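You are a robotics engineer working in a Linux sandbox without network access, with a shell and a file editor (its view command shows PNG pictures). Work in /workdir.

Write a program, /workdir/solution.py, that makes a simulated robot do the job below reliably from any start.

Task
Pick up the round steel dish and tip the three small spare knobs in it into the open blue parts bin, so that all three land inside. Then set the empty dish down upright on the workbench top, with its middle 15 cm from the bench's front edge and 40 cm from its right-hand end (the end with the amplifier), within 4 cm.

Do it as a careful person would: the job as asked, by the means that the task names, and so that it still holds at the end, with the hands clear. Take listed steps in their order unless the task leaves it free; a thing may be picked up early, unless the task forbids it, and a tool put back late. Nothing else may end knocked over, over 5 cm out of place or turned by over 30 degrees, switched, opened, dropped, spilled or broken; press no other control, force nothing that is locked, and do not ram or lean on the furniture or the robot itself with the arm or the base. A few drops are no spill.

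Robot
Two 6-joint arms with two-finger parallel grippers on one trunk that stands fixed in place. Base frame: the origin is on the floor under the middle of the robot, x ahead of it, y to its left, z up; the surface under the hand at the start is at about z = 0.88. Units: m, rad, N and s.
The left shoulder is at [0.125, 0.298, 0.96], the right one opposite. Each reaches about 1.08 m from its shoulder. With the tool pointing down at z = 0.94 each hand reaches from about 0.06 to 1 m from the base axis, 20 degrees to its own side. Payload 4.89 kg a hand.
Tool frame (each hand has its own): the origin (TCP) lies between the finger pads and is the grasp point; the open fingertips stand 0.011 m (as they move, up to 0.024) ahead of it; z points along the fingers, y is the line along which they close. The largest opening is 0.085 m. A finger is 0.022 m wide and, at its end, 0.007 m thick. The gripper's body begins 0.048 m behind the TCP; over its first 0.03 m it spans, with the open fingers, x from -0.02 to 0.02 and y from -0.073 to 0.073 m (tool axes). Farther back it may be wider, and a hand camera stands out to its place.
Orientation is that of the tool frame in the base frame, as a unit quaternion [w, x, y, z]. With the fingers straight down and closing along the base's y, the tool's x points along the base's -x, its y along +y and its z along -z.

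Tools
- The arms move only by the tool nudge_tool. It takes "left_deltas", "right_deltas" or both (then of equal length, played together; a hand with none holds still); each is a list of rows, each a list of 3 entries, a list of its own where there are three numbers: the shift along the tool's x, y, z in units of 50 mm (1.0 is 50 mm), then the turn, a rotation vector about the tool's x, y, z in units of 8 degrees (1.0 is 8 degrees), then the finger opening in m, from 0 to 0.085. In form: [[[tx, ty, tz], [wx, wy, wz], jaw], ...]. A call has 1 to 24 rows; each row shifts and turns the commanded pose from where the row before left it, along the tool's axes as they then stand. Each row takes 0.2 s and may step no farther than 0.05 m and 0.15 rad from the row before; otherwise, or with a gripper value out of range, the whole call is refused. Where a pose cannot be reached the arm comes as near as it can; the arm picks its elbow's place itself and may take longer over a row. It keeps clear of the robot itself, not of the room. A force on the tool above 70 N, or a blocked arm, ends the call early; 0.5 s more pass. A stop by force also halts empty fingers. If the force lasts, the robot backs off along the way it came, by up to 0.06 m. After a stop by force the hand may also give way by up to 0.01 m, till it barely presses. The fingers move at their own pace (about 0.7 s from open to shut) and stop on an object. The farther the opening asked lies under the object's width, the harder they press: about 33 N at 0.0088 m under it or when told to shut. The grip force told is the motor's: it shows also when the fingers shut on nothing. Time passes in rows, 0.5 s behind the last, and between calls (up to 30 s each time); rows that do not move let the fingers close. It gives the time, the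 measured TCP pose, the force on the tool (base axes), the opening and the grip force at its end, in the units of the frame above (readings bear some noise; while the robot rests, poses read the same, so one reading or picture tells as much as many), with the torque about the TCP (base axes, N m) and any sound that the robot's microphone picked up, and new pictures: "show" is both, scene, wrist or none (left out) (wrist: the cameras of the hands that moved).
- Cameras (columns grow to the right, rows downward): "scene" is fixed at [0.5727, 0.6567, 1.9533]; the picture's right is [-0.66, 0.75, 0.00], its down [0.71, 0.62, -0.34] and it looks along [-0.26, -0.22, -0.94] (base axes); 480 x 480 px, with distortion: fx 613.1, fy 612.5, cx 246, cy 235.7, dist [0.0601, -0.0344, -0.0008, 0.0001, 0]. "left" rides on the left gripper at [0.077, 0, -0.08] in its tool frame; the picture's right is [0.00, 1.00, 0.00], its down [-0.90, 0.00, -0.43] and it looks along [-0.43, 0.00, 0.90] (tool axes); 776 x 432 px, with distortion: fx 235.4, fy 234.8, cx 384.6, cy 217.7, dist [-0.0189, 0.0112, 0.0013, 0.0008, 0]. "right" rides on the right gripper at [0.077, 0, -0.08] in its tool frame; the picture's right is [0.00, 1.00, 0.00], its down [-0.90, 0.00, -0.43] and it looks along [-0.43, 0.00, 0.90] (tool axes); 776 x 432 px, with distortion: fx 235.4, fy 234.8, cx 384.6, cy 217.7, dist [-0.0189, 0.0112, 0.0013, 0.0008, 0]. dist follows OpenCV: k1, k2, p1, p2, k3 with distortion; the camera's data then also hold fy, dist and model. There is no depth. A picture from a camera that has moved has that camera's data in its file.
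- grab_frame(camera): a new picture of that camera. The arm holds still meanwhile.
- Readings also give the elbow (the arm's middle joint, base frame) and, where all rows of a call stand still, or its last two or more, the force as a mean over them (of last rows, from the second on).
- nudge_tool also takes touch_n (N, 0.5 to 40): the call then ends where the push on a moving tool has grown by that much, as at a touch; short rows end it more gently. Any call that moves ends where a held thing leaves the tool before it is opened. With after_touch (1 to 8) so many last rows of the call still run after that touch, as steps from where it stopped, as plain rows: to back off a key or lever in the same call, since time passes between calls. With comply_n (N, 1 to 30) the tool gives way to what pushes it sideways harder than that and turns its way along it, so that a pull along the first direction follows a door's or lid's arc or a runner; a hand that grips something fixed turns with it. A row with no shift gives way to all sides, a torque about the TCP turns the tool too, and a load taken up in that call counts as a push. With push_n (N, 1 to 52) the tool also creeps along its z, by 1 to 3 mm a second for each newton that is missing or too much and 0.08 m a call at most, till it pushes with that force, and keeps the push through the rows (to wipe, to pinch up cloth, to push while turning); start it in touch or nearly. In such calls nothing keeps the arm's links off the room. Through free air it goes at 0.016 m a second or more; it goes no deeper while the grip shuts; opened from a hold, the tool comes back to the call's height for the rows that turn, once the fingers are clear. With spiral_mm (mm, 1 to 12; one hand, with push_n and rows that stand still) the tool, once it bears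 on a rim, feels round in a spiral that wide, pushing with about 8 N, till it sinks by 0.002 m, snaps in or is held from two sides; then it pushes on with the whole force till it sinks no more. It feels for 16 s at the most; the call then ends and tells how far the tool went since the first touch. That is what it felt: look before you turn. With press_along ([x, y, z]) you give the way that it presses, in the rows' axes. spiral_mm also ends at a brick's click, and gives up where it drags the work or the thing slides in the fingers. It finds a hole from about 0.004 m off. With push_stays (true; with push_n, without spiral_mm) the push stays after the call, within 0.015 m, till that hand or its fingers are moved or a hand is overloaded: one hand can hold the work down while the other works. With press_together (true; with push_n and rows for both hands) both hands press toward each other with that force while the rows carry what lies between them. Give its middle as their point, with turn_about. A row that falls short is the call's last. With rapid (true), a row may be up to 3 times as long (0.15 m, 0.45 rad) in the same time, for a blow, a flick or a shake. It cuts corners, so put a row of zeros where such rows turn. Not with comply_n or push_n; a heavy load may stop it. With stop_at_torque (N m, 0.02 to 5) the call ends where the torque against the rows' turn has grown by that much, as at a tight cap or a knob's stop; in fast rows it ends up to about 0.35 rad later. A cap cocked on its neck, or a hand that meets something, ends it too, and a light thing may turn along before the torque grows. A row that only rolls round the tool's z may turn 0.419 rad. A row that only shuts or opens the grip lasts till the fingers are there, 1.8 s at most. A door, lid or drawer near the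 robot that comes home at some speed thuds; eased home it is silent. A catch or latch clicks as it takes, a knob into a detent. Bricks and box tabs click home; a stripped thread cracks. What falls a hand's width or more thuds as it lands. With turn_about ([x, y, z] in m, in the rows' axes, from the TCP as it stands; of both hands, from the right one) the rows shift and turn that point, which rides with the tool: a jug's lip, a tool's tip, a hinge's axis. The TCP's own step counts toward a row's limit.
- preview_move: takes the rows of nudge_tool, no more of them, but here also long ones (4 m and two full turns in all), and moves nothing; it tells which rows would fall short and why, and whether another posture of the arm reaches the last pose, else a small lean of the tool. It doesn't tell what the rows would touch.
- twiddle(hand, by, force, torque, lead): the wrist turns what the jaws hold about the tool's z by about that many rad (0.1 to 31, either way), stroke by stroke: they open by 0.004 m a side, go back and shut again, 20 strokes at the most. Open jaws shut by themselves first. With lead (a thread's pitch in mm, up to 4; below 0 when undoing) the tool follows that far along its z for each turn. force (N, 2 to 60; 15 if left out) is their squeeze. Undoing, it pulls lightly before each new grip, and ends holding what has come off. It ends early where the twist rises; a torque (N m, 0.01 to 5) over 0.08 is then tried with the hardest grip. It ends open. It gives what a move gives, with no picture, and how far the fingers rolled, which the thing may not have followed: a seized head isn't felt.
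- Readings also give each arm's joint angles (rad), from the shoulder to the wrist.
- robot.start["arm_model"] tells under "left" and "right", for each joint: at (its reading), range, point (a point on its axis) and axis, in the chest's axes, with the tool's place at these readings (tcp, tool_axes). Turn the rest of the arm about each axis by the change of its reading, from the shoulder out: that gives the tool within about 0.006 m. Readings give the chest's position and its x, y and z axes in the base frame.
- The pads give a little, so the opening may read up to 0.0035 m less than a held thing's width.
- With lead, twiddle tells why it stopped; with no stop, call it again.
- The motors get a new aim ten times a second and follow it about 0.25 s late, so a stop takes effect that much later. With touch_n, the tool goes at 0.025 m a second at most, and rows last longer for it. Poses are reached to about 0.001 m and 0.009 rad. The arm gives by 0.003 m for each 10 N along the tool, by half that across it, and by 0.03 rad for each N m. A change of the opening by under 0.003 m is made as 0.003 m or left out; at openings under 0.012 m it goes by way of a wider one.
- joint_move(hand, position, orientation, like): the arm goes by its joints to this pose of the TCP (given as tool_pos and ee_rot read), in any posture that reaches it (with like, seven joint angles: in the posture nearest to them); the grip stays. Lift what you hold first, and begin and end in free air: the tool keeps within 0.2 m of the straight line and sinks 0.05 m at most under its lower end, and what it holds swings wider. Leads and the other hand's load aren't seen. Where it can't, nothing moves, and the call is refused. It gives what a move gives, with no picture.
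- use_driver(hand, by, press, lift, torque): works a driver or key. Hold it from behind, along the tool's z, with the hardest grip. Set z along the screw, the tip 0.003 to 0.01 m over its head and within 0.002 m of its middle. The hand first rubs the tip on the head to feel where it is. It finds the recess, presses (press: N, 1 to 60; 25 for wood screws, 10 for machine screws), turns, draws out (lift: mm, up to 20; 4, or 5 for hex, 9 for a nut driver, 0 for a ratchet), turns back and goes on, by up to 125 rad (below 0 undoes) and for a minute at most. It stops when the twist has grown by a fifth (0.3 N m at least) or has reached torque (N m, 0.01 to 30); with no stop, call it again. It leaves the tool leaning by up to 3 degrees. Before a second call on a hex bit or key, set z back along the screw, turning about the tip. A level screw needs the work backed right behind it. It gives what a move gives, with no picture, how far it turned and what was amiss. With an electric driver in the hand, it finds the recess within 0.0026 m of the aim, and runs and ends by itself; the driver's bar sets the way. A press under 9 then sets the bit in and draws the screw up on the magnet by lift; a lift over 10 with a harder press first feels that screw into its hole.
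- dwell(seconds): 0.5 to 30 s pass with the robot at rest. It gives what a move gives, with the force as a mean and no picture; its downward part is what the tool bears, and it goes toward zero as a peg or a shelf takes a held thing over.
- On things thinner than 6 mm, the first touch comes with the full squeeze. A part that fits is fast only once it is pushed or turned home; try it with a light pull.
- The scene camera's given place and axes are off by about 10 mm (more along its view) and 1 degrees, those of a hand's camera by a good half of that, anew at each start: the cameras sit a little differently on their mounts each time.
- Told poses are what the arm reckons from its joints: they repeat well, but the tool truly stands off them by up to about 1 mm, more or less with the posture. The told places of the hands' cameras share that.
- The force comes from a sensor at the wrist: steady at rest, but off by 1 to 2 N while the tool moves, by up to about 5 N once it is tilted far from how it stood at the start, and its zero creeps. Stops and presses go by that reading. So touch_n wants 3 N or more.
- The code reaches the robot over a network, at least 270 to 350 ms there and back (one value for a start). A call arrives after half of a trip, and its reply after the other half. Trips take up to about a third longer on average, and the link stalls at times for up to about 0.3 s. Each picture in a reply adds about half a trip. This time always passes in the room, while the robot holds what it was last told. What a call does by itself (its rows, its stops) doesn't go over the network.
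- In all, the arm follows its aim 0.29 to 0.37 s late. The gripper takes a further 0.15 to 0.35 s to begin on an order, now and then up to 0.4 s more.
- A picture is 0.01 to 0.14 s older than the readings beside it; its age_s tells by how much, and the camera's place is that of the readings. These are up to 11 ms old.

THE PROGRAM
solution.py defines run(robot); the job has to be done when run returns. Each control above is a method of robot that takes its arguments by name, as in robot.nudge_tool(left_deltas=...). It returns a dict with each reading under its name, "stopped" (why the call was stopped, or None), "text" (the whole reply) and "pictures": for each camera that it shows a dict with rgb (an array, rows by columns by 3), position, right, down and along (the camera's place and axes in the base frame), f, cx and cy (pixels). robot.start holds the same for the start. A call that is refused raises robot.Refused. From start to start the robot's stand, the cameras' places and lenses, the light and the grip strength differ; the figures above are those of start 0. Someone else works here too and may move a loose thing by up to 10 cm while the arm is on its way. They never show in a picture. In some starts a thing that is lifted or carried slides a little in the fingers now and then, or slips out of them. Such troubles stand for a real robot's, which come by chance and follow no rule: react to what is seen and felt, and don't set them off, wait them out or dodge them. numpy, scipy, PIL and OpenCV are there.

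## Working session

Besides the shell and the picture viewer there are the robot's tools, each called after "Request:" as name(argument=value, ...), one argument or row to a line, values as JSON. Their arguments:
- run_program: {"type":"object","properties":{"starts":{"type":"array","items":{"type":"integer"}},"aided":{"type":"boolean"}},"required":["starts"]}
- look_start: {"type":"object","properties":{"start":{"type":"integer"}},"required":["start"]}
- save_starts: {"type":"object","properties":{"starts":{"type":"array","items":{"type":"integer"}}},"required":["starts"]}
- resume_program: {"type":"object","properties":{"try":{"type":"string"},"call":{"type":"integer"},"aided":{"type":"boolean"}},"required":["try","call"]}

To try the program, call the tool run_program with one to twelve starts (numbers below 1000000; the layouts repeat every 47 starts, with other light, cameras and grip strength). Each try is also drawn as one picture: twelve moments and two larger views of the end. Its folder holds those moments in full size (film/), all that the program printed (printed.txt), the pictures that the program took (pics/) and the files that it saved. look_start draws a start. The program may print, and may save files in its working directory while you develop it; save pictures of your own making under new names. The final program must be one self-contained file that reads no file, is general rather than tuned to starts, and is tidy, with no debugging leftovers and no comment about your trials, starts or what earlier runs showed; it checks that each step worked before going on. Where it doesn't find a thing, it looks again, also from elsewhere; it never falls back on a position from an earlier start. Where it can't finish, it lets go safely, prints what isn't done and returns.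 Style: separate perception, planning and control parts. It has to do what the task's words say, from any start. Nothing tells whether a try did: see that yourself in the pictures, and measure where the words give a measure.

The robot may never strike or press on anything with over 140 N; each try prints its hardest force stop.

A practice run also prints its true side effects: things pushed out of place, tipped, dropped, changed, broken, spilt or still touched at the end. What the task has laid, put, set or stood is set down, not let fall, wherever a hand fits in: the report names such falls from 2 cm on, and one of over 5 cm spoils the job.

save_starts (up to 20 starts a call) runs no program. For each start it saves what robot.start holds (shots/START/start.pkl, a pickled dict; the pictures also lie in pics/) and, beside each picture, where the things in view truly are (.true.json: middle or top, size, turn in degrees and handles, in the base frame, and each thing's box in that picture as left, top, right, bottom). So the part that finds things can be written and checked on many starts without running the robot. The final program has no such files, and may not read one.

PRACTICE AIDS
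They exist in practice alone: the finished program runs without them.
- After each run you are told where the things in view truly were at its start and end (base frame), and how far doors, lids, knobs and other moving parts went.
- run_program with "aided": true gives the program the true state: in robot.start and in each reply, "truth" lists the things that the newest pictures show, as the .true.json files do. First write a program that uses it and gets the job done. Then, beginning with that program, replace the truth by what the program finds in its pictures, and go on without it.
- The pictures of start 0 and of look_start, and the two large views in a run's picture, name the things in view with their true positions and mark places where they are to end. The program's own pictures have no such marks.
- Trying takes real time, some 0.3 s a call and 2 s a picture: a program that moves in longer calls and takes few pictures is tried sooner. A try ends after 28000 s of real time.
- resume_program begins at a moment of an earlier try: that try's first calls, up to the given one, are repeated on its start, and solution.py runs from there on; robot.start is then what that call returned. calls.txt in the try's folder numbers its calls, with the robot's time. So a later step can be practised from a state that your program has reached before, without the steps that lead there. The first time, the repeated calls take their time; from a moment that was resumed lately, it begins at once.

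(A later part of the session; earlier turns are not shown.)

```bash
cd /workdir; cat src/p1_geometry.py src/p3_kin.py src/p4_plan.py
```

```text
import itertools

import cv2
import numpy as np
from scipy import ndimage, optimize
from scipy.spatial.transform import Rotation

GOAL_FROM_RIGHT_END, GOAL_FROM_FRONT, GOAL_TOLERANCE = 0.40, 0.15, 0.04

# Sizes of the things, in metres.
BENCH_Z, BENCH_THICKNESS = 0.88, 0.035
DISH_RADIUS, DISH_HEIGHT = 0.074, 0.042
DISH_FLOOR_RADIUS, DISH_DEPTH = 0.0615, 0.028
DISH_FLARE = np.radians(20)
BIN_LENGTH, BIN_WIDTH, BIN_HEIGHT, BIN_LOW_END = 0.235, 0.15, 0.125, 0.07
KNOB_RADIUS, KNOB_HEIGHT, KNOB_COUNT = 0.0125, 0.014, 3
RIM_Z = BENCH_Z + DISH_HEIGHT

PINCH_RADIUS, PINCH_DEPTH = 0.0725, 0.002
CARRY_Z = BENCH_Z + BIN_HEIGHT + DISH_HEIGHT + 0.02
TRAVEL_Z = BENCH_Z + 0.24
STANDOFF, HOVER = 0.09, 0.03
OPEN_JAW, PINCH_JAW = 0.085, 0.03
CAMERA_ON_TOOL = np.array([0.077, 0.0, -0.08])

UP = np.array([0.0, 0.0, 1.0])


def unit(v):
    return v / np.maximum(np.linalg.norm(v, axis=-1, keepdims=True), 1e-9)


def dot(a, b):
    return np.sum(a * b, axis=-1)


def heading(angle):
    """Level unit vector(s) at an angle from the base's x axis."""
    return np.stack([np.cos(angle), np.sin(angle), np.zeros_like(angle, float)], axis=-1)


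def wrap(angle):
    return (angle + np.pi) % (2 * np.pi) - np.pi


def turn(rotvec):
    rotvec = np.asarray(rotvec, float)
    return Rotation.from_rotvec(rotvec.reshape(-1, 3)).as_matrix().reshape(rotvec.shape + (3,))


def rotvec_of(rotation):
    return Rotation.from_matrix(rotation).as_rotvec()


def angle_between(a, b):
    return np.linalg.norm(rotvec_of(a[:3, :3].T @ b[:3, :3]))


def pose(rotation, position):
    """4x4 pose(s) from rotation matrices and positions."""
    shape = np.broadcast_shapes(np.shape(rotation)[:-2], np.shape(position)[:-1])
    result = np.zeros(shape + (4, 4))
    result[..., :3, :3], result[..., :3, 3], result[..., 3, 3] = rotation, position, 1
    return result


def shifted(frame, shift):
    return pose(frame[..., :3, :3], frame[..., :3, 3] + shift)


def place(frame, points):
    """Points (n, 3) given in the frame(s), in the parent frame."""
    return points @ np.swapaxes(frame[..., :3, :3], -1, -2) + frame[..., None, :3, 3]


def ring(radius, z, count):
    return radius * heading(np.arange(count) * 2 * np.pi / count) + z * UP


def part_way(start, end, share):
    """The pose(s) at a share of the straight way from start to end."""
    spin = rotvec_of(start[:3, :3].T @ end[:3, :3])
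    return pose(start[:3, :3] @ turn(np.multiply.outer(share, spin)),
                start[:3, 3] + np.multiply.outer(share, end[:3, 3] - start[:3, 3]))


def between(start, end, step=0.04, angle=0.12, eased=False):
    """Poses along the straight way from start (left out) to end."""
    length = max(np.linalg.norm(end[:3, 3] - start[:3, 3]) / step, angle_between(start, end) / angle)
    count = max(1, int(np.ceil(length * (1.5 if eased else 1.0))))
    share = np.arange(1, count + 1) / count
    return part_way(start, end, share * share * (3 - 2 * share) if eased else share)


def through(start, waypoints, **steps):
    """Poses along straight ways from start through all the waypoints."""
    legs = zip([start, *waypoints[:-1]], waypoints)
    return np.concatenate([between(a, b, **steps) for a, b in legs])


class ArmModel:
    """Closed-form inverse kinematics of one arm, in the posture that it starts in."""

    JOINTS = [0, 1, 3, 4, 5, 6]

    def __init__(self, start, hand):
        model = start["arm_model"][hand]
        chest = np.array(start["chest position"])
        point = np.array(model["point"])[self.JOINTS] + chest
        axis = unit(np.array(model["axis"])[self.JOINTS])
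        tool = pose(np.array(model["tool_axes"]).T, np.array(model["tcp"]) + chest)
        self.at = np.array(model["at"])[self.JOINTS]
        self.range = np.array(model["range"])[self.JOINTS]
        self.base, normal = point[0], axis[1]
        self.hand_length = dot(tool[:3, 3] - point[4], tool[:3, 2])
        wrist = tool[:3, 3] - self.hand_length * tool[:3, 2]
        flat = point - np.outer(point @ normal, normal)
        self.upper = np.linalg.norm(flat[2] - flat[1])
        self.fore = np.linalg.norm(flat[3] - flat[2])
        self.offset = dot(wrist - self.base, normal)
        self.wrist_length = np.linalg.norm(wrist - point[4])
        link = unit(wrist - point[4])
        self.shoulder_side = np.sign(np.cross(wrist - self.base, normal)[2])
        self.wrist_side = np.sign(dot(link, np.cross(normal, tool[:3, 2])))
        self.signs = np.sign([axis[0, 2], 1, dot(axis[2], normal), dot(axis[3], normal),
                              dot(axis[4], link), dot(axis[5], tool[:3, 2])])
        self.zero = self._solve(tool)[0]

    def _solve(self, tools):
        """Angles between the links, the joints' places, and the reach left over."""
        def angle(a, b, about):
            return np.arctan2(dot(np.cross(a, b), about), dot(a, b))

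        z = tools[..., :3, 2]
        wrist = tools[..., :3, 3] - self.hand_length * z
        out = wrist - self.base
        radius = np.hypot(out[..., 0], out[..., 1])
        bearing = np.arctan2(out[..., 1], out[..., 0]) + self.shoulder_side * np.arccos(
            np.clip(self.offset / radius, -1, 1))
        normal = heading(bearing)
        link = self.wrist_side * unit(np.cross(normal, z))
        knuckle = wrist - self.wrist_length * link
        forearm_end = knuckle - self.offset * normal
        span = np.linalg.norm(forearm_end - self.base, axis=-1)[..., None]
        along = (forearm_end - self.base) / span
        near = (span ** 2 + self.upper ** 2 - self.fore ** 2) / (2 * span)
        rise = np.sqrt(np.maximum(self.upper ** 2 - near ** 2, 0))
        elbow = self.base + near * along + rise * self.shoulder_side * np.cross(along, normal)
        upper, fore = elbow - self.base, forearm_end - elbow
        angles = np.stack([bearing, angle(UP, upper, normal), angle(upper, fore, normal),
                           angle(fore, link, normal), angle(normal, z, link),
                           angle(link, tools[..., :3, 0], z)], axis=-1)
        joints = dict(elbow=elbow, forearm_end=forearm_end, knuckle=knuckle, wrist=wrist,
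                      normal=normal, link=link)
        return angles, joints, self.upper + self.fore - span[..., 0]

    def solve(self, tools):
        """Joint readings within the ranges, the joints' places and the reach left over."""
        angles, joints, spare = self._solve(tools)
        middle = self.range.mean(axis=1)
        return middle + wrap(self.at + self.signs * (angles - self.zero) - middle), joints, spare


def pinch(side):
    """The tool's pose in the dish's frame (origin in the rim's middle, x toward the fingers)."""
    z = -np.cos(DISH_FLARE) * UP - np.sin(DISH_FLARE) * heading(0.0)
    x = np.array([0.0, side, 0.0])
    return pose(np.column_stack([x, np.cross(z, x), z]), PINCH_RADIUS * heading(0.0) + PINCH_DEPTH * z)


def level(position, yaw):
    return pose(turn(np.multiply.outer(yaw, UP)), position)


def pointing_down(position, yaw=0.0):
    return level(position, yaw) @ np.diag([-1.0, 1.0, -1.0, 1.0])


def backed_off(tool, distance):
    return shifted(tool, -distance * tool[..., :3, 2])


def at_height(frame, z):
    return shifted(frame, (z - frame[..., 2, 3])[..., None] * UP)


def crowding(dishes, knobs):
    """How much the knobs are in the way of the inner finger, for dish frames with x toward the fingers."""
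    cost = np.zeros(dishes.shape[:-2])
    for knob in knobs:
        radial, aside, _ = place(np.linalg.inv(dishes), knob[None])[..., 0, :].T
        gap = np.hypot(np.maximum(0.042 - radial, 0), np.maximum(np.abs(aside) - 0.011, 0)) - KNOB_RADIUS
        cost += np.where(gap < -0.003, 5.0, np.maximum(0.008 - gap, 0) * 60)
    return cost


class Planner:
    """Chooses the poses of one arm: within its reach and joint ranges, and clear of the room."""

    HAND_BALLS = np.array([[0, 0, -0.19, 0.045], [0, 0, -0.14, 0.048], [0, 0.03, -0.09, 0.04],
                           [0, -0.03, -0.09, 0.04], [0, 0.03, -0.05, 0.025], [0, -0.03, -0.05, 0.025],
                           [0.077, 0, -0.10, 0.032]])
    DISH_SKIN = np.vstack([ring(DISH_RADIUS, 0, 36), ring(0.069, -0.015, 32), ring(0.064, -0.031, 28),
                           ring(0.045, -DISH_HEIGHT, 20), ring(0.02, -DISH_HEIGHT, 8)])
    TILTS = np.radians([0, 12, 24, 36, 48, 58, 67, 76, 85, 94, 103])
    LIP_ANGLES = np.radians([180, 150, -150, 120, -120, 90, -90])
    LEADS = np.array([0.0, 0.05, 0.10, 0.16, 0.22])
    MARGIN = 0.016
    TURN_COST = 0.5

    def __init__(self, model, bench):
        self.model, self.bench = model, bench

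    def _arm_balls(self, tools, joints):
        """Middles and radii of balls that hold the forearm, the wrist and the hand."""
        elbow, end = joints["elbow"], joints["forearm_end"]
        links = [(0.6 * elbow + 0.4 * end, 0.055), (0.3 * elbow + 0.7 * end, 0.055), (end, 0.062),
                 (joints["knuckle"], 0.066), (joints["wrist"], 0.066)]
        middles = np.concatenate([np.stack([p for p, _ in links], axis=-2),
                                  place(tools, self.HAND_BALLS[:, :3])], axis=-2)
        return middles, np.r_[[r for _, r in links], self.HAND_BALLS[:, 3]]

    def _rise_over_bin(self, points, radii, parts_bin):
        """How far balls have to go up to clear the bin's walls by the margin."""
        x, y, z = np.moveaxis(place(np.linalg.inv(parts_bin.frame), points), -1, 0)
        past_sides, past_ends = np.abs(y) - BIN_WIDTH / 2, np.abs(x) - BIN_LENGTH / 2
        walls = [(past_ends, np.maximum(past_sides, -past_sides - 0.006), BIN_HEIGHT),
                 (np.maximum(x - BIN_LENGTH / 2, BIN_LENGTH / 2 - 0.015 - x), past_sides, BIN_HEIGHT),
                 (np.abs(x + BIN_LENGTH / 2 - 0.003) - 0.003, past_sides, BIN_LOW_END),
                 (past_ends, past_sides, 2 * KNOB_RADIUS + 0.01)]
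        reach, rise = radii + self.MARGIN, -np.inf
        for dx, dy, top in walls:
            gap = np.hypot(np.maximum(dx, 0), np.maximum(dy, 0))
            above = top + np.sqrt(np.maximum(reach ** 2 - gap ** 2, 0)) - z
            rise = np.maximum(rise, np.where(gap < reach, above, -np.inf))
        return rise.max(axis=-1)

    def _rise(self, tools, joints, parts_bin):
        """How far the arm has to go up to clear the bin, the bench and the clutter at its back."""
        middles, radii = self._arm_balls(tools, joints)
        depth = (middles - self.bench.corner) @ self.bench.inward + radii
        clutter = np.interp(depth, [-0.03, 0.0, 0.26, 0.30, 0.48, 0.56], [-0.06, 0.0, 0.0, 0.04, 0.12, 0.42])
        over_bench = (BENCH_Z + clutter + radii + self.MARGIN - middles[..., 2]).max(axis=-1)
        return np.maximum(over_bench, self._rise_over_bin(middles, radii, parts_bin))

    def _self_gap(self, tools, joints):
        """Distance of the hand from the arm's own foot, upper arm and forearm."""
        hand = place(tools, self.HAND_BALLS[:, :3])
        side = self.model.offset * joints["normal"]
        base = np.broadcast_to(self.model.base, side.shape)
        gap = np.inf
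        for a, b, radius in [(base - 0.2 * UP, base, 0.08), (base + side, joints["elbow"] + side, 0.07),
                             (joints["elbow"], joints["forearm_end"], 0.045)]:
            a, axis = a[..., None, :], (b - a)[..., None, :]
            s = np.clip(dot(hand - a, axis) / dot(axis, axis), 0, 1)[..., None]
            gap = np.minimum(gap, np.linalg.norm(hand - a - s * axis, axis=-1) - radius)
        return (gap - self.HAND_BALLS[:, 3]).min(axis=-1)

    def cost(self, paths, parts_bin, lenient=False):
        """Awkwardness of paths of tool poses (..., steps, 4, 4); infinite where one can't be run."""
        q, joints, spare = self.model.solve(paths)
        to_limit = np.minimum(q - self.model.range[:, 0], self.model.range[:, 1] - q)[..., [0, 1, 3, 4, 5]]
        from_axis = np.linalg.norm((joints["wrist"] - self.model.base)[..., :2], axis=-1)
        slacks = [(spare, 0.003 if lenient else 0.008, 0.05), (np.abs(np.sin(q[..., 4])), 0.3, 0.7),
                  (to_limit.min(axis=-1), 0.06, 0.3), (from_axis, 0.2, 0.3),
                  (self.model.range[2, 1] - q[..., 2], 0.06, 0.3),
                  (self._self_gap(paths, joints), 0.015, 0.05),
                  (-self._rise(paths, joints, parts_bin), -0.008 if lenient else -0.002, 0.0)]
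        total = np.where(np.abs(np.diff(q, axis=-2)).max(axis=(-2, -1), initial=0) < 1.0, 0.0, np.inf)
        for values, least, ample in slacks:
            lack = (ample - values.min(axis=-1)) / (ample - least)
            total = total + np.where(lack > 1, np.inf, np.maximum(lack, 0) ** 2)
        return total

    def _carried_clear(self, path, grip, parts_bin):
        """Whether the held dish stays clear of the bin and over the bench's clutter."""
        skin = place(path @ np.linalg.inv(grip), self.DISH_SKIN)
        return self._rise_over_bin(skin, 0.0, parts_bin).max() < 0.004

    def can_run(self, path, parts_bin, grip=None):
        return (np.isfinite(self.cost(path, parts_bin, lenient=True))
                and (grip is None or self._carried_clear(path, grip, parts_bin)))

    def route(self, start, end, parts_bin, grip=None):
        """Waypoints of a way through free air from start to end, as low as may be; or None."""
        high = max(start[2, 3], end[2, 3], TRAVEL_Z if grip is None else CARRY_Z)
        top_start, top_end = at_height(start, high), at_height(end, high)
        ways = []
        if grip is not None and start[2, 3] > end[2, 3] + 0.05:
            ways += [[part_way(top_start, top_end, share), part_way(at_height(start, end[2, 3]), end, share + 0.15), end]
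                     for share in (0.0, 0.15, 0.3, 0.45, 0.6)]
        spans = [(start, end), (top_start, end), (top_start, top_end)]
        ways += [[first, last, end] for first, last in spans]
        for first, last in spans:
            halfway = part_way(first, last, 0.5)
            ways.append([first, pose(turn(np.pi * UP) @ halfway[:3, :3], halfway[:3, 3]), last, end])
        for way in ways:
            if self.can_run(through(start, way, step=0.02, angle=0.15), parts_bin, grip):
                return [b for a, b in zip([start, *way], way) if not np.allclose(a, b)] or [end]
        return None

    def viewpoints(self, start, target, in_sight, parts_bin, grip=None):
        """Poses from which the hand's camera looks down on a place, best first, no two from one spot."""
        yaws = np.radians(np.arange(0, 360, 15))
        if grip is None:
            sideways = unit(np.cross(target - self.model.base, UP))
            leans = turn(np.outer(np.radians([0, 18, 32]), sideways))
            rotations = (leans[:, None] @ pointing_down(np.zeros(3), yaws)[:, :3, :3]).reshape(-1, 3, 3)
        else:
            rotations = (level(np.zeros(3), yaws) @ grip)[:, :3, :3]
        offsets = lattice(span(0.18, 0.06), span(0.18, 0.06), [0.31, 0.38]).reshape(-1, 3)
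        eyes = np.append(target[:2], BENCH_Z) + offsets @ [self.bench.along, self.bench.inward, UP]
        tools = pose(rotations, eyes[:, None] - rotations @ CAMERA_ON_TOOL)
        costs = (self.cost(tools[:, :, None], parts_bin) + 12 * (1 - in_sight(tools))
                 + np.linalg.norm(offsets[:, :2] * [10, 25], axis=1)[:, None]
                 + self.TURN_COST * np.linalg.norm(rotvec_of(start[:3, :3].T @ rotations), axis=1)).ravel()
        used = []
        for i in np.argsort(costs)[:min(np.isfinite(costs).sum(), 400)]:
            eye, rotation = np.unravel_index(i, tools.shape[:2])
            if (all(np.linalg.norm(eyes[eye] - other) > 0.08 for other in used)
                    and self.route(start, tools[eye, rotation], parts_bin, grip) is not None):
                used.append(eyes[eye])
                yield tools[eye, rotation]

    def _pour_spots(self, parts_bin):
        """Places and directions of the lip from which knobs land inside, clear of what lies there."""
        x, y, bearing = (g.ravel() for g in np.meshgrid(
            np.arange(-0.08, 0.081, 0.01), np.arange(-0.03, 0.031, 0.015), np.radians(np.arange(0, 360, 15))))
        spots = parts_bin.frame @ level(np.c_[x, y, 0 * x], bearing)
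        landings = place(spots, np.array([[a, b, 0] for a in (0.004, 0.03) for b in (-0.027, 0, 0.027)]))
        inside = place(np.linalg.inv(parts_bin.frame), landings)
        room = np.minimum(BIN_LENGTH / 2 - 0.008 - np.abs(inside[..., 0] + 0.004),
                          BIN_WIDTH / 2 - 0.006 - np.abs(inside[..., 1])).min(axis=1)
        cost = np.maximum(0.032 - room, 0) * 60
        for thing in parts_bin.contents:
            apart = np.linalg.norm((landings - thing)[..., :2], axis=-1).min(axis=1)
            cost += np.maximum(0.04 - apart, 0) * 60
        keep = np.flatnonzero(room > 0.021)
        best = np.concatenate([group[np.argsort(cost[group])[:12]]
                               for group in (keep[bearing[keep] == b] for b in np.unique(bearing))])
        return spots[best], cost[best]

    def pours(self, grip, parts_bin, count=30):
        """The best ways to tip the dish over the bin: (cost, tool poses from level to emptied)."""
        def smoothed(rise):
            for _ in range(3):
                rise[..., 1:-1] = np.maximum(rise[..., 1:-1], (rise[..., :-2] + rise[..., 2:]) / 2 - 0.004)
            return rise

        spots, spot_cost = self._pour_spots(parts_bin)
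        tipping = pose(turn(np.outer(self.TILTS, [0, 1, 0])), np.zeros(3))
        dishes = spots[:, None] @ tipping @ pose(np.eye(3), -DISH_RADIUS * heading(0.0))
        # Where reach is short, the tilt begins on the way, nearer to the arm along the bench.
        nearer = self.bench.along * np.sign((self.model.base - parts_bin.frame[:3, 3]) @ self.bench.along)
        lead = np.outer(self.LEADS, np.interp(self.TILTS, [0, np.radians(58)], [1, 0]))
        dishes = shifted(dishes[:, None], lead[..., None] * nearer)
        rise = self._rise_over_bin(place(dishes, self.DISH_SKIN), 0.0, parts_bin)
        rise = np.maximum(rise, np.interp(self.TILTS, [0, np.radians(60)], [CARRY_Z - BENCH_Z, 0.05]))
        rise = smoothed(rise)[:, :, None]
        dishes = shifted(dishes[:, :, None], rise[..., None] * UP)
        tools = dishes @ level(np.zeros(3), -self.LIP_ANGLES)[:, None] @ grip
        extra = smoothed(np.maximum(self._rise(tools, self.model.solve(tools)[1], parts_bin), 0))
        tools = shifted(tools, extra[..., None] * UP)
        drop = (rise + extra)[..., (self.TILTS > np.radians(70)) & (self.TILTS < np.radians(98))].mean(axis=-1)
        off_bench = (dishes[..., :3, 3] - self.bench.corner) @ self.bench.inward < 0.05
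        cost = (self.cost(tools, parts_bin) + spot_cost[:, None, None] + 5 * self.LEADS[:, None] + 20 * drop
                + 0.3 * np.abs(np.sin(self.LIP_ANGLES)) + 3.0 * off_bench.any(axis=-1)
                + np.where(drop > 0.19, np.inf, 0)).ravel()
        tools = tools.reshape(len(cost), -1, 4, 4)
        found = []
        for i in np.argsort(cost)[:np.isfinite(cost).sum()]:
            if all(np.linalg.norm(tools[i, [0, -1], :3, :3] - t[[0, -1], :3, :3]) > 0.1 for _, t in found):
                found.append((cost[i], tools[i]))
                if len(found) == count:
                    break
        return found

    def pinches(self, dish, knobs, parts_bin):
        """The ways to take the dish by its wall, best first: (cost, side, tool pose)."""
        frames = level(dish, np.radians(np.arange(0, 360, 10)))
        found = []
        for side in (1, -1):
            tools = frames @ pinch(side)
            paths = np.stack([backed_off(tools, STANDOFF), backed_off(tools, STANDOFF / 2), tools,
                              shifted(tools, 0.07 * UP), at_height(tools, np.array(CARRY_Z))], axis=1)
            costs = self.cost(paths, parts_bin) + crowding(frames, knobs)
            found += [(cost, side, tool) for cost, tool in zip(costs, tools) if np.isfinite(cost)]
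        return sorted(found, key=lambda option: option[0])

    def pour_from(self, start, grip, parts_bin, pours):
        """Ways from a pose with the dish held through a pour, best first: (cost, approach, pour)."""
        ranked = sorted((cost + self.TURN_COST * angle_between(start, tools[0]), i)
                        for i, (cost, tools) in enumerate(pours))
        for cost, i in ranked:
            approach = self.route(start, pours[i][1][0], parts_bin, grip)
            if approach is not None:
                yield cost + 2.0 * (len(approach) > 2), approach, pours[i][1]

    def takings(self, start, dish, knobs, parts_bin, pours=None):
        """Ways to the dish that also suit one of the pours, best first: (approach, side, pinching pose)."""
        options = []
        for cost, side, tool in self.pinches(dish, knobs, parts_bin):
            if pours is not None:
                cost += min((c + self.TURN_COST * angle_between(tool, tools[0]) for c, tools in pours[side]),
                            default=np.inf)
            if np.isfinite(cost):
                options.append((cost + 0.1 * angle_between(start, tool), side, tool))
        for _, side, tool in sorted(options, key=lambda option: option[0]):
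            approach = self.route(start, backed_off(tool, STANDOFF), parts_bin)
            if approach is not None:
                yield approach, side, tool

    def placings(self, start, grip, spot, parts_bin):
        """Ways to stand the held dish on a spot, best first: (approach, tool pose when it stands)."""
        tools = level(np.array([*spot[:2], RIM_Z]), np.radians(np.arange(0, 360, 10))) @ grip
        paths = np.stack([shifted(tools, HOVER * UP), tools, backed_off(tools, STANDOFF)], axis=1)
        costs = self.cost(paths, parts_bin) + [self.TURN_COST * angle_between(start, t) for t in tools]
        for i in np.argsort(costs)[:np.isfinite(costs).sum()]:
            approach = self.route(start, paths[i, 0], parts_bin, grip)
            if approach is not None:
                yield approach, tools[i]
```

```bash
cd /workdir; cat src/p5_control.py src/p6_job.py
```

```text
class Trouble(Exception):
    """A step did not work."""


class Dropped(Trouble):
    """The dish has left the fingers."""


class Hand:
    """Moves one arm along paths of tool poses and checks that it got there."""

    ROWS = 24
    EMPTY_OPENING = 0.0013

    def __init__(self, robot, name):
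        self.robot, self.name = robot, name
        self.outward = 1 if name == "left" else -1
        self.reading = robot.start
        self.jaw = OPEN_JAW
        self.holding = False
        self.mount_error = self.last_look = None

    def read(self, what):
        return self.reading[f"{self.name}_{what}"]

    @property
    def tool(self):
        w, x, y, z = self.read("ee_rot")
        return pose(Rotation.from_quat([x, y, z, w]).as_matrix(), self.read("tool_pos"))

    def _rows(self, path):
        rows = []
        for a, b in zip([self.tool, *path], path):
            step = np.linalg.inv(a) @ b
            rows.append([(step[:3, 3] / 0.05).tolist(), (rotvec_of(step[:3, :3]) / np.radians(8)).tolist(),
                         float(self.jaw)])
        return {f"{self.name}_deltas": rows}

    def can_reach(self, waypoints):
        reply = self.robot.preview_move(**self._rows(waypoints))
        return "fall short" not in reply["text"]

    def _send(self, path, **options):
        self.reading = self.robot.nudge_tool(**self._rows(path), **options)
        if self.holding and ("left the tool" in (self.reading["stopped"] or "")
                             or self.read("opening") < self.EMPTY_OPENING):
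            self.holding = False
            raise Dropped("the dish slipped out of the fingers")

    def follow(self, path):
        """Runs through free air along closely spaced poses."""
        for part in np.array_split(path, -(-len(path) // self.ROWS)):
            self._send(part)
            miss = np.linalg.norm(self.tool[:3, 3] - part[-1, :3, 3])
            if self.reading["stopped"] or miss > 0.008 or angle_between(self.tool, part[-1]) > 0.04:
                raise Trouble(f"the {self.name} arm stopped short: {self.reading['stopped'] or 'no reach'}")

    def go(self, *waypoints, step=0.04, angle=0.11):
        self.follow(through(self.tool, waypoints, step=step, angle=angle, eased=self.holding))

    def feel(self, end, force, step=0.005):
        """Goes slowly toward a pose; tells whether it touched something on the way."""
        path = between(self.tool, end, step=step)
        for part in np.array_split(path, -(-len(path) // self.ROWS)):
            self._send(part, touch_n=force)
            if self.reading["stopped"]:
                return True
        return False

    def open(self, opening):
        self.jaw, self.holding = opening, False
        self._send([self.tool])

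    def shut(self):
        """Shuts the fingers; tells whether something is between them."""
        self.jaw = 0.0
        self._send([self.tool])
        self.holding = self.read("opening") > self.EMPTY_OPENING
        return self.holding

    def look(self, picture=None):
        picture = picture or self.robot.grab_frame(camera=self.name)["pictures"][self.name]
        opening = min(self.read("opening"), OPEN_JAW)
        if self.mount_error is None and opening > OPEN_JAW - 0.002:
            self.mount_error = find_mount_error(View(picture), self.tool, opening)
        view = View(picture, np.zeros(3) if self.mount_error is None else self.mount_error)
        view.hide_gripper(self.tool, opening)
        self.last_look = view, self.tool
        return view

    def in_sight(self, points, tools):
        """The share of the points that the camera would see from each tool pose, past what is in its way."""
        view, tool = self.last_look
        return view.sample(place(tool @ np.linalg.inv(tools), points), view.clear)[0].mean(axis=-1)


class Job:
    """The steps of the task, each checked before the next, and what is known so far."""

    ATTEMPTS = 8
    PARKING = np.array([0.40, 0.45, 1.30])
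    LOOKOUTS = [((0.40, 0.45, 1.32), 0.0), ((0.60, 0.22, 1.32), 0.0), ((0.45, 0.60, 1.32), 0.6)]

    def __init__(self, robot):
        self.robot = robot
        self.hands = {name: Hand(robot, name) for name in ("left", "right")}
        self.hand = self.planner = self.bench = self.bin = self.pours = None
        self.dish, self.dish_seen, self.knobs = None, False, []
        self.side = self.grip = self.knobs_wanted = None
        self.emptied = self.placed = self.counted = False

    # Looking

    def scene(self):
        return View(self.robot.grab_frame(camera="scene")["pictures"]["scene"])

    def views_of_room(self):
        """The first pictures, then new ones from other places high up: (hand cameras', scene camera's)."""
        pictures = self.robot.start["pictures"]
        yield [hand.look(pictures[name]) for name, hand in self.hands.items()], View(pictures["scene"])
        for position, yaw in self.LOOKOUTS:
            for hand in self.hands.values():
                lookout = pointing_down(np.multiply(position, [1, hand.outward, 1]), yaw * hand.outward)
                if hand.can_reach([lookout]):
                    hand.go(lookout)
            yield [hand.look() for hand in self.hands.values()], self.scene()

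    def survey(self):
        """Finds the dish, the bin and the bench's corner, picks the working arm and parks the other."""
        dish = parts_bin = bench = None
        for close, wide in self.views_of_room():
            dish = best_of([dish, *map(find_dish, close)], 0.55) or find_dish(wide)
            parts_bin = best_of([parts_bin, *map(find_bin, close)], 0.9) or find_bin(wide)
            if dish:
                bench = best_of([bench, *(find_bench(view, dish[1]) for view in close)])
            if dish and parts_bin and bench:
                break
        else:
            raise Trouble("the dish, the bin and the bench's corner aren't all found")
        self.dish, self.dish_seen, self.bin, self.bench = dish[1], True, parts_bin[1], bench[1]
        self.hand, idle = sorted(self.hands.values(), key=lambda hand: -hand.outward * self.bin.frame[1, 3])
        self.planner = Planner(ArmModel(self.robot.start, self.hand.name), self.bench)
        idle.go(pointing_down(self.PARKING * [1, idle.outward, 1]))

    def look(self):
        """A picture from the working hand. A held dish is measured in it, and masked."""
        view = self.hand.look()
        if self.hand.holding:
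            found = find_held_dish(view, self.hand.tool, self.side)
            if found is None:
                raise Trouble("the dish isn't seen in the fingers")
            self.grip = np.linalg.inv(found[1]) @ self.hand.tool
            self.knobs = find_knobs_in_dish(view, found[1])
            view.hide(place(found[1], 1.05 * Planner.DISH_SKIN))
        return view

    def views_of(self, points):
        """Pictures of a place from above, each from another spot."""
        grip = self.grip if self.hand.holding else None
        tools = self.planner.viewpoints(self.hand.tool, points.mean(axis=0),
                                        lambda poses: self.hand.in_sight(points, poses), self.bin, grip)
        for tool in itertools.islice(tools, 3):
            way = self.planner.route(self.hand.tool, tool, self.bin, grip)
            if way is not None and self.hand.can_reach(way):
                self.hand.go(*way)
                yield self.look()

    def locate_bin(self):
        """Measures the bin and its contents from above."""
        for _ in range(3):
            for view in self.views_of(place(self.bin.frame, 1.1 * BinOutline.FACES.reshape(-1, 3))):
                found = find_bin(view, self.bin)
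                rough = found or find_bin(self.scene(), self.bin)
                if rough is not None:
                    moved = np.linalg.norm(rough[1].frame[:3, 3] - self.bin.frame[:3, 3])
                    self.bin, self.pours = rough[1], None
                    if found and check_bin(view, self.bin.frame):
                        self.bin.contents = find_knobs_in_bin(view, self.bin.frame)
                        DEBUG(f"bin {found[0]:.2f} lead {self.bin.lead:.0f}", bin=self.bin)
                        return
                    if moved > 0.04:
                        break
        raise Trouble("the bin isn't found")

    def locate_dish(self):
        """Finds the standing dish anew, beginning where it was last."""
        for _ in range(2):
            for view in self.views_of(self.dish + ring(0.15, 0, 16)):
                if self.note_dish(view):
                    return
                found = find_dish(self.scene())
                if found is not None and np.linalg.norm(found[1] - self.dish) > 0.05:
                    self.dish = found[1]
                    break
        raise Trouble("the dish isn't found upright on the bench")

    def note_dish(self, view):
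        found = find_dish(view)
        self.dish_seen = found is not None
        if self.dish_seen:
            self.dish, self.knobs = found[1], find_knobs_in_dish(view, level(found[1], 0.0))
            DEBUG(f"dish {found[0]:.2f} knobs {len(self.knobs)}", dish=self.dish)
        return self.dish_seen

    # Handling

    def first_reachable(self, options, waypoints, what):
        for option in itertools.islice(options, 12):
            if self.hand.can_reach(waypoints(option)):
                return option
        raise Trouble(f"no way is found to {what}")

    def reach_over_dish(self, obstacles):
        """Brings the open fingers in line with the dish's wall; gives the pinching pose."""
        for _ in range(6):
            if not self.dish_seen:
                self.locate_dish()
            if self.pours is None and not self.emptied:
                self.pours = {side: self.planner.pours(pinch(side), self.bin) for side in (1, -1)}
            options = self.planner.takings(self.hand.tool, self.dish, [*self.knobs, *obstacles], self.bin,
                                           None if self.emptied else self.pours)
            approach, self.side, tool = self.first_reachable(options, lambda o: [*o[0], o[2]], "the dish")
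            self.hand.jaw = PINCH_JAW
            self.hand.go(*approach)
            view, expected = self.look(), self.dish
            if check_bin(view, self.bin.frame) is False:
                self.note_dish(view)
                self.locate_bin()
            elif self.note_dish(view) and np.linalg.norm(self.dish - expected) < 0.015:
                tool = shifted(tool, self.dish - expected)
                if crowding(tool @ np.linalg.inv(pinch(self.side)), self.knobs) < 2:
                    return tool
        raise Trouble("the fingers can't be brought to the dish")

    def pick_up(self):
        obstacles = []
        for _ in range(4):
            tool = self.reach_over_dish(obstacles)
            self.hand.go(backed_off(tool, 0.04), step=0.025)
            if self.hand.feel(tool, 5):
                obstacles.append(tool[:3, 3] + 0.015 * unit(self.dish - tool[:3, 3]))
            elif self.hand.shut():
                self.grip, self.placed = pinch(self.side), False
                self.hand.go(shifted(tool, HOVER * UP), step=0.01)
                self.look()
                DEBUG("held", grip=self.grip)
                return
            self.let_go()
        raise Trouble("the dish can't be gripped")

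    def let_go(self):
        self.hand.open(PINCH_JAW)
        self.hand.go(backed_off(self.hand.tool, STANDOFF), step=0.03)

    def reach_over_bin(self):
        """Carries the dish to where the tipping begins; gives the tool's poses through the tipping."""
        for _ in range(4):
            grip = self.grip
            options = self.planner.pour_from(self.hand.tool, grip, self.bin, self.planner.pours(grip, self.bin))
            _, approach, tipping = self.first_reachable(options, lambda o: [*o[1], *o[2]], "tip the dish")
            self.hand.go(*approach, step=0.035)
            view = self.look()
            tipping = tipping @ np.linalg.inv(grip) @ self.grip
            DEBUG("stage", grip=self.grip, pour=(tipping, self.grip, self.bin))
            if not check_bin(view, self.bin.frame):
                self.locate_bin()
            elif self.planner.can_run(tipping, self.bin) and self.hand.can_reach(tipping):
                return tipping
        raise Trouble("the dish can't be brought over the bin")

    def tip_out(self):
        for _ in range(3):
            tipping = self.reach_over_bin()
            brink = np.searchsorted(Planner.TILTS, np.radians(60))
            self.hand.follow(through(self.hand.tool, tipping[:brink], step=0.02, angle=0.11))
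            self.hand.follow(through(self.hand.tool, tipping[brink:], step=0.01, angle=0.04))
            self.hand.follow(through(self.hand.tool, tipping[-2::-1], step=0.025, angle=0.11))
            self.look()
            DEBUG(f"poured, knobs {len(self.knobs)}", grip=self.grip, knobs=1)
            if not self.knobs:
                self.emptied = True
                return
        raise Trouble("a knob stays in the dish")

    def set_down(self, spot):
        """Stands the held dish on a spot, lowering it by feel, lets go and looks where it stands."""
        grip = self.grip
        options = self.planner.placings(self.hand.tool, grip, spot, self.bin)
        approach, standing = self.first_reachable(options, lambda o: [*o[0], o[1]], "stand the dish")
        self.hand.go(*approach, step=0.035)
        self.look()
        DEBUG("hover", grip=self.grip)
        standing = standing @ np.linalg.inv(grip) @ self.grip
        self.hand.go(shifted(standing, 0.02 * UP))
        if not self.hand.feel(shifted(standing, -0.012 * UP), 4):
            raise Trouble("the dish doesn't meet the bench top")
        self.dish, self.dish_seen = np.append(spot[:2], RIM_Z), False
        self.let_go()
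        if not self.note_dish(self.look()):
            self.locate_dish()

    def dish_at_goal(self):
        miss = np.subtract(self.bench.measure(self.dish), (GOAL_FROM_RIGHT_END, GOAL_FROM_FRONT))
        return np.linalg.norm(miss) < GOAL_TOLERANCE / 3

    def count_knobs(self):
        self.hand.jaw = OPEN_JAW
        for view in self.views_of(place(self.bin.frame, 1.1 * BinOutline.FACES.reshape(-1, 3))):
            found = find_bin(view, self.bin)
            DEBUG(f"count {found and len(find_knobs_in_bin(view, found[1].frame))} of {self.knobs_wanted}", knobs=1)
            if found is not None and len(find_knobs_in_bin(view, found[1].frame)) >= self.knobs_wanted:
                self.counted = True
                return

    def back_out(self, trouble):
        """Gets clear after a step that didn't work, so that it can be tried anew."""
        print(f"Trying again: {trouble}.")
        if isinstance(trouble, Dropped):
            self.dish = np.append((self.hand.tool @ np.linalg.inv(self.grip))[:2, 3], RIM_Z)
            self.dish_seen = False
            self.hand.open(OPEN_JAW)
        higher = shifted(self.hand.tool, 0.04 * UP)
        if self.hand.can_reach([higher]):
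            self.hand.go(higher)
        self.look()

    def carry_out(self):
        self.survey()
        self.locate_bin()
        self.knobs_wanted = len(self.bin.contents) + KNOB_COUNT
        trouble = None
        for _ in range(self.ATTEMPTS):
            try:
                if trouble is not None:
                    self.back_out(trouble)
                    trouble = None
                if not self.hand.holding:
                    self.pick_up()
                if not self.emptied:
                    self.tip_out()
                self.set_down(self.bench.spot(GOAL_FROM_RIGHT_END, GOAL_FROM_FRONT))
            except Trouble as caught:
                trouble = caught
            else:
                self.placed = self.dish_at_goal()
                if self.placed:
                    return self.count_knobs()
        raise trouble or Trouble("the dish doesn't come to stand at its place")


def run(robot):
    job = Job(robot)
    try:
        job.carry_out()
        print("Done.", job.counted)
    except Trouble as trouble:
        print("Not done:", trouble)
```

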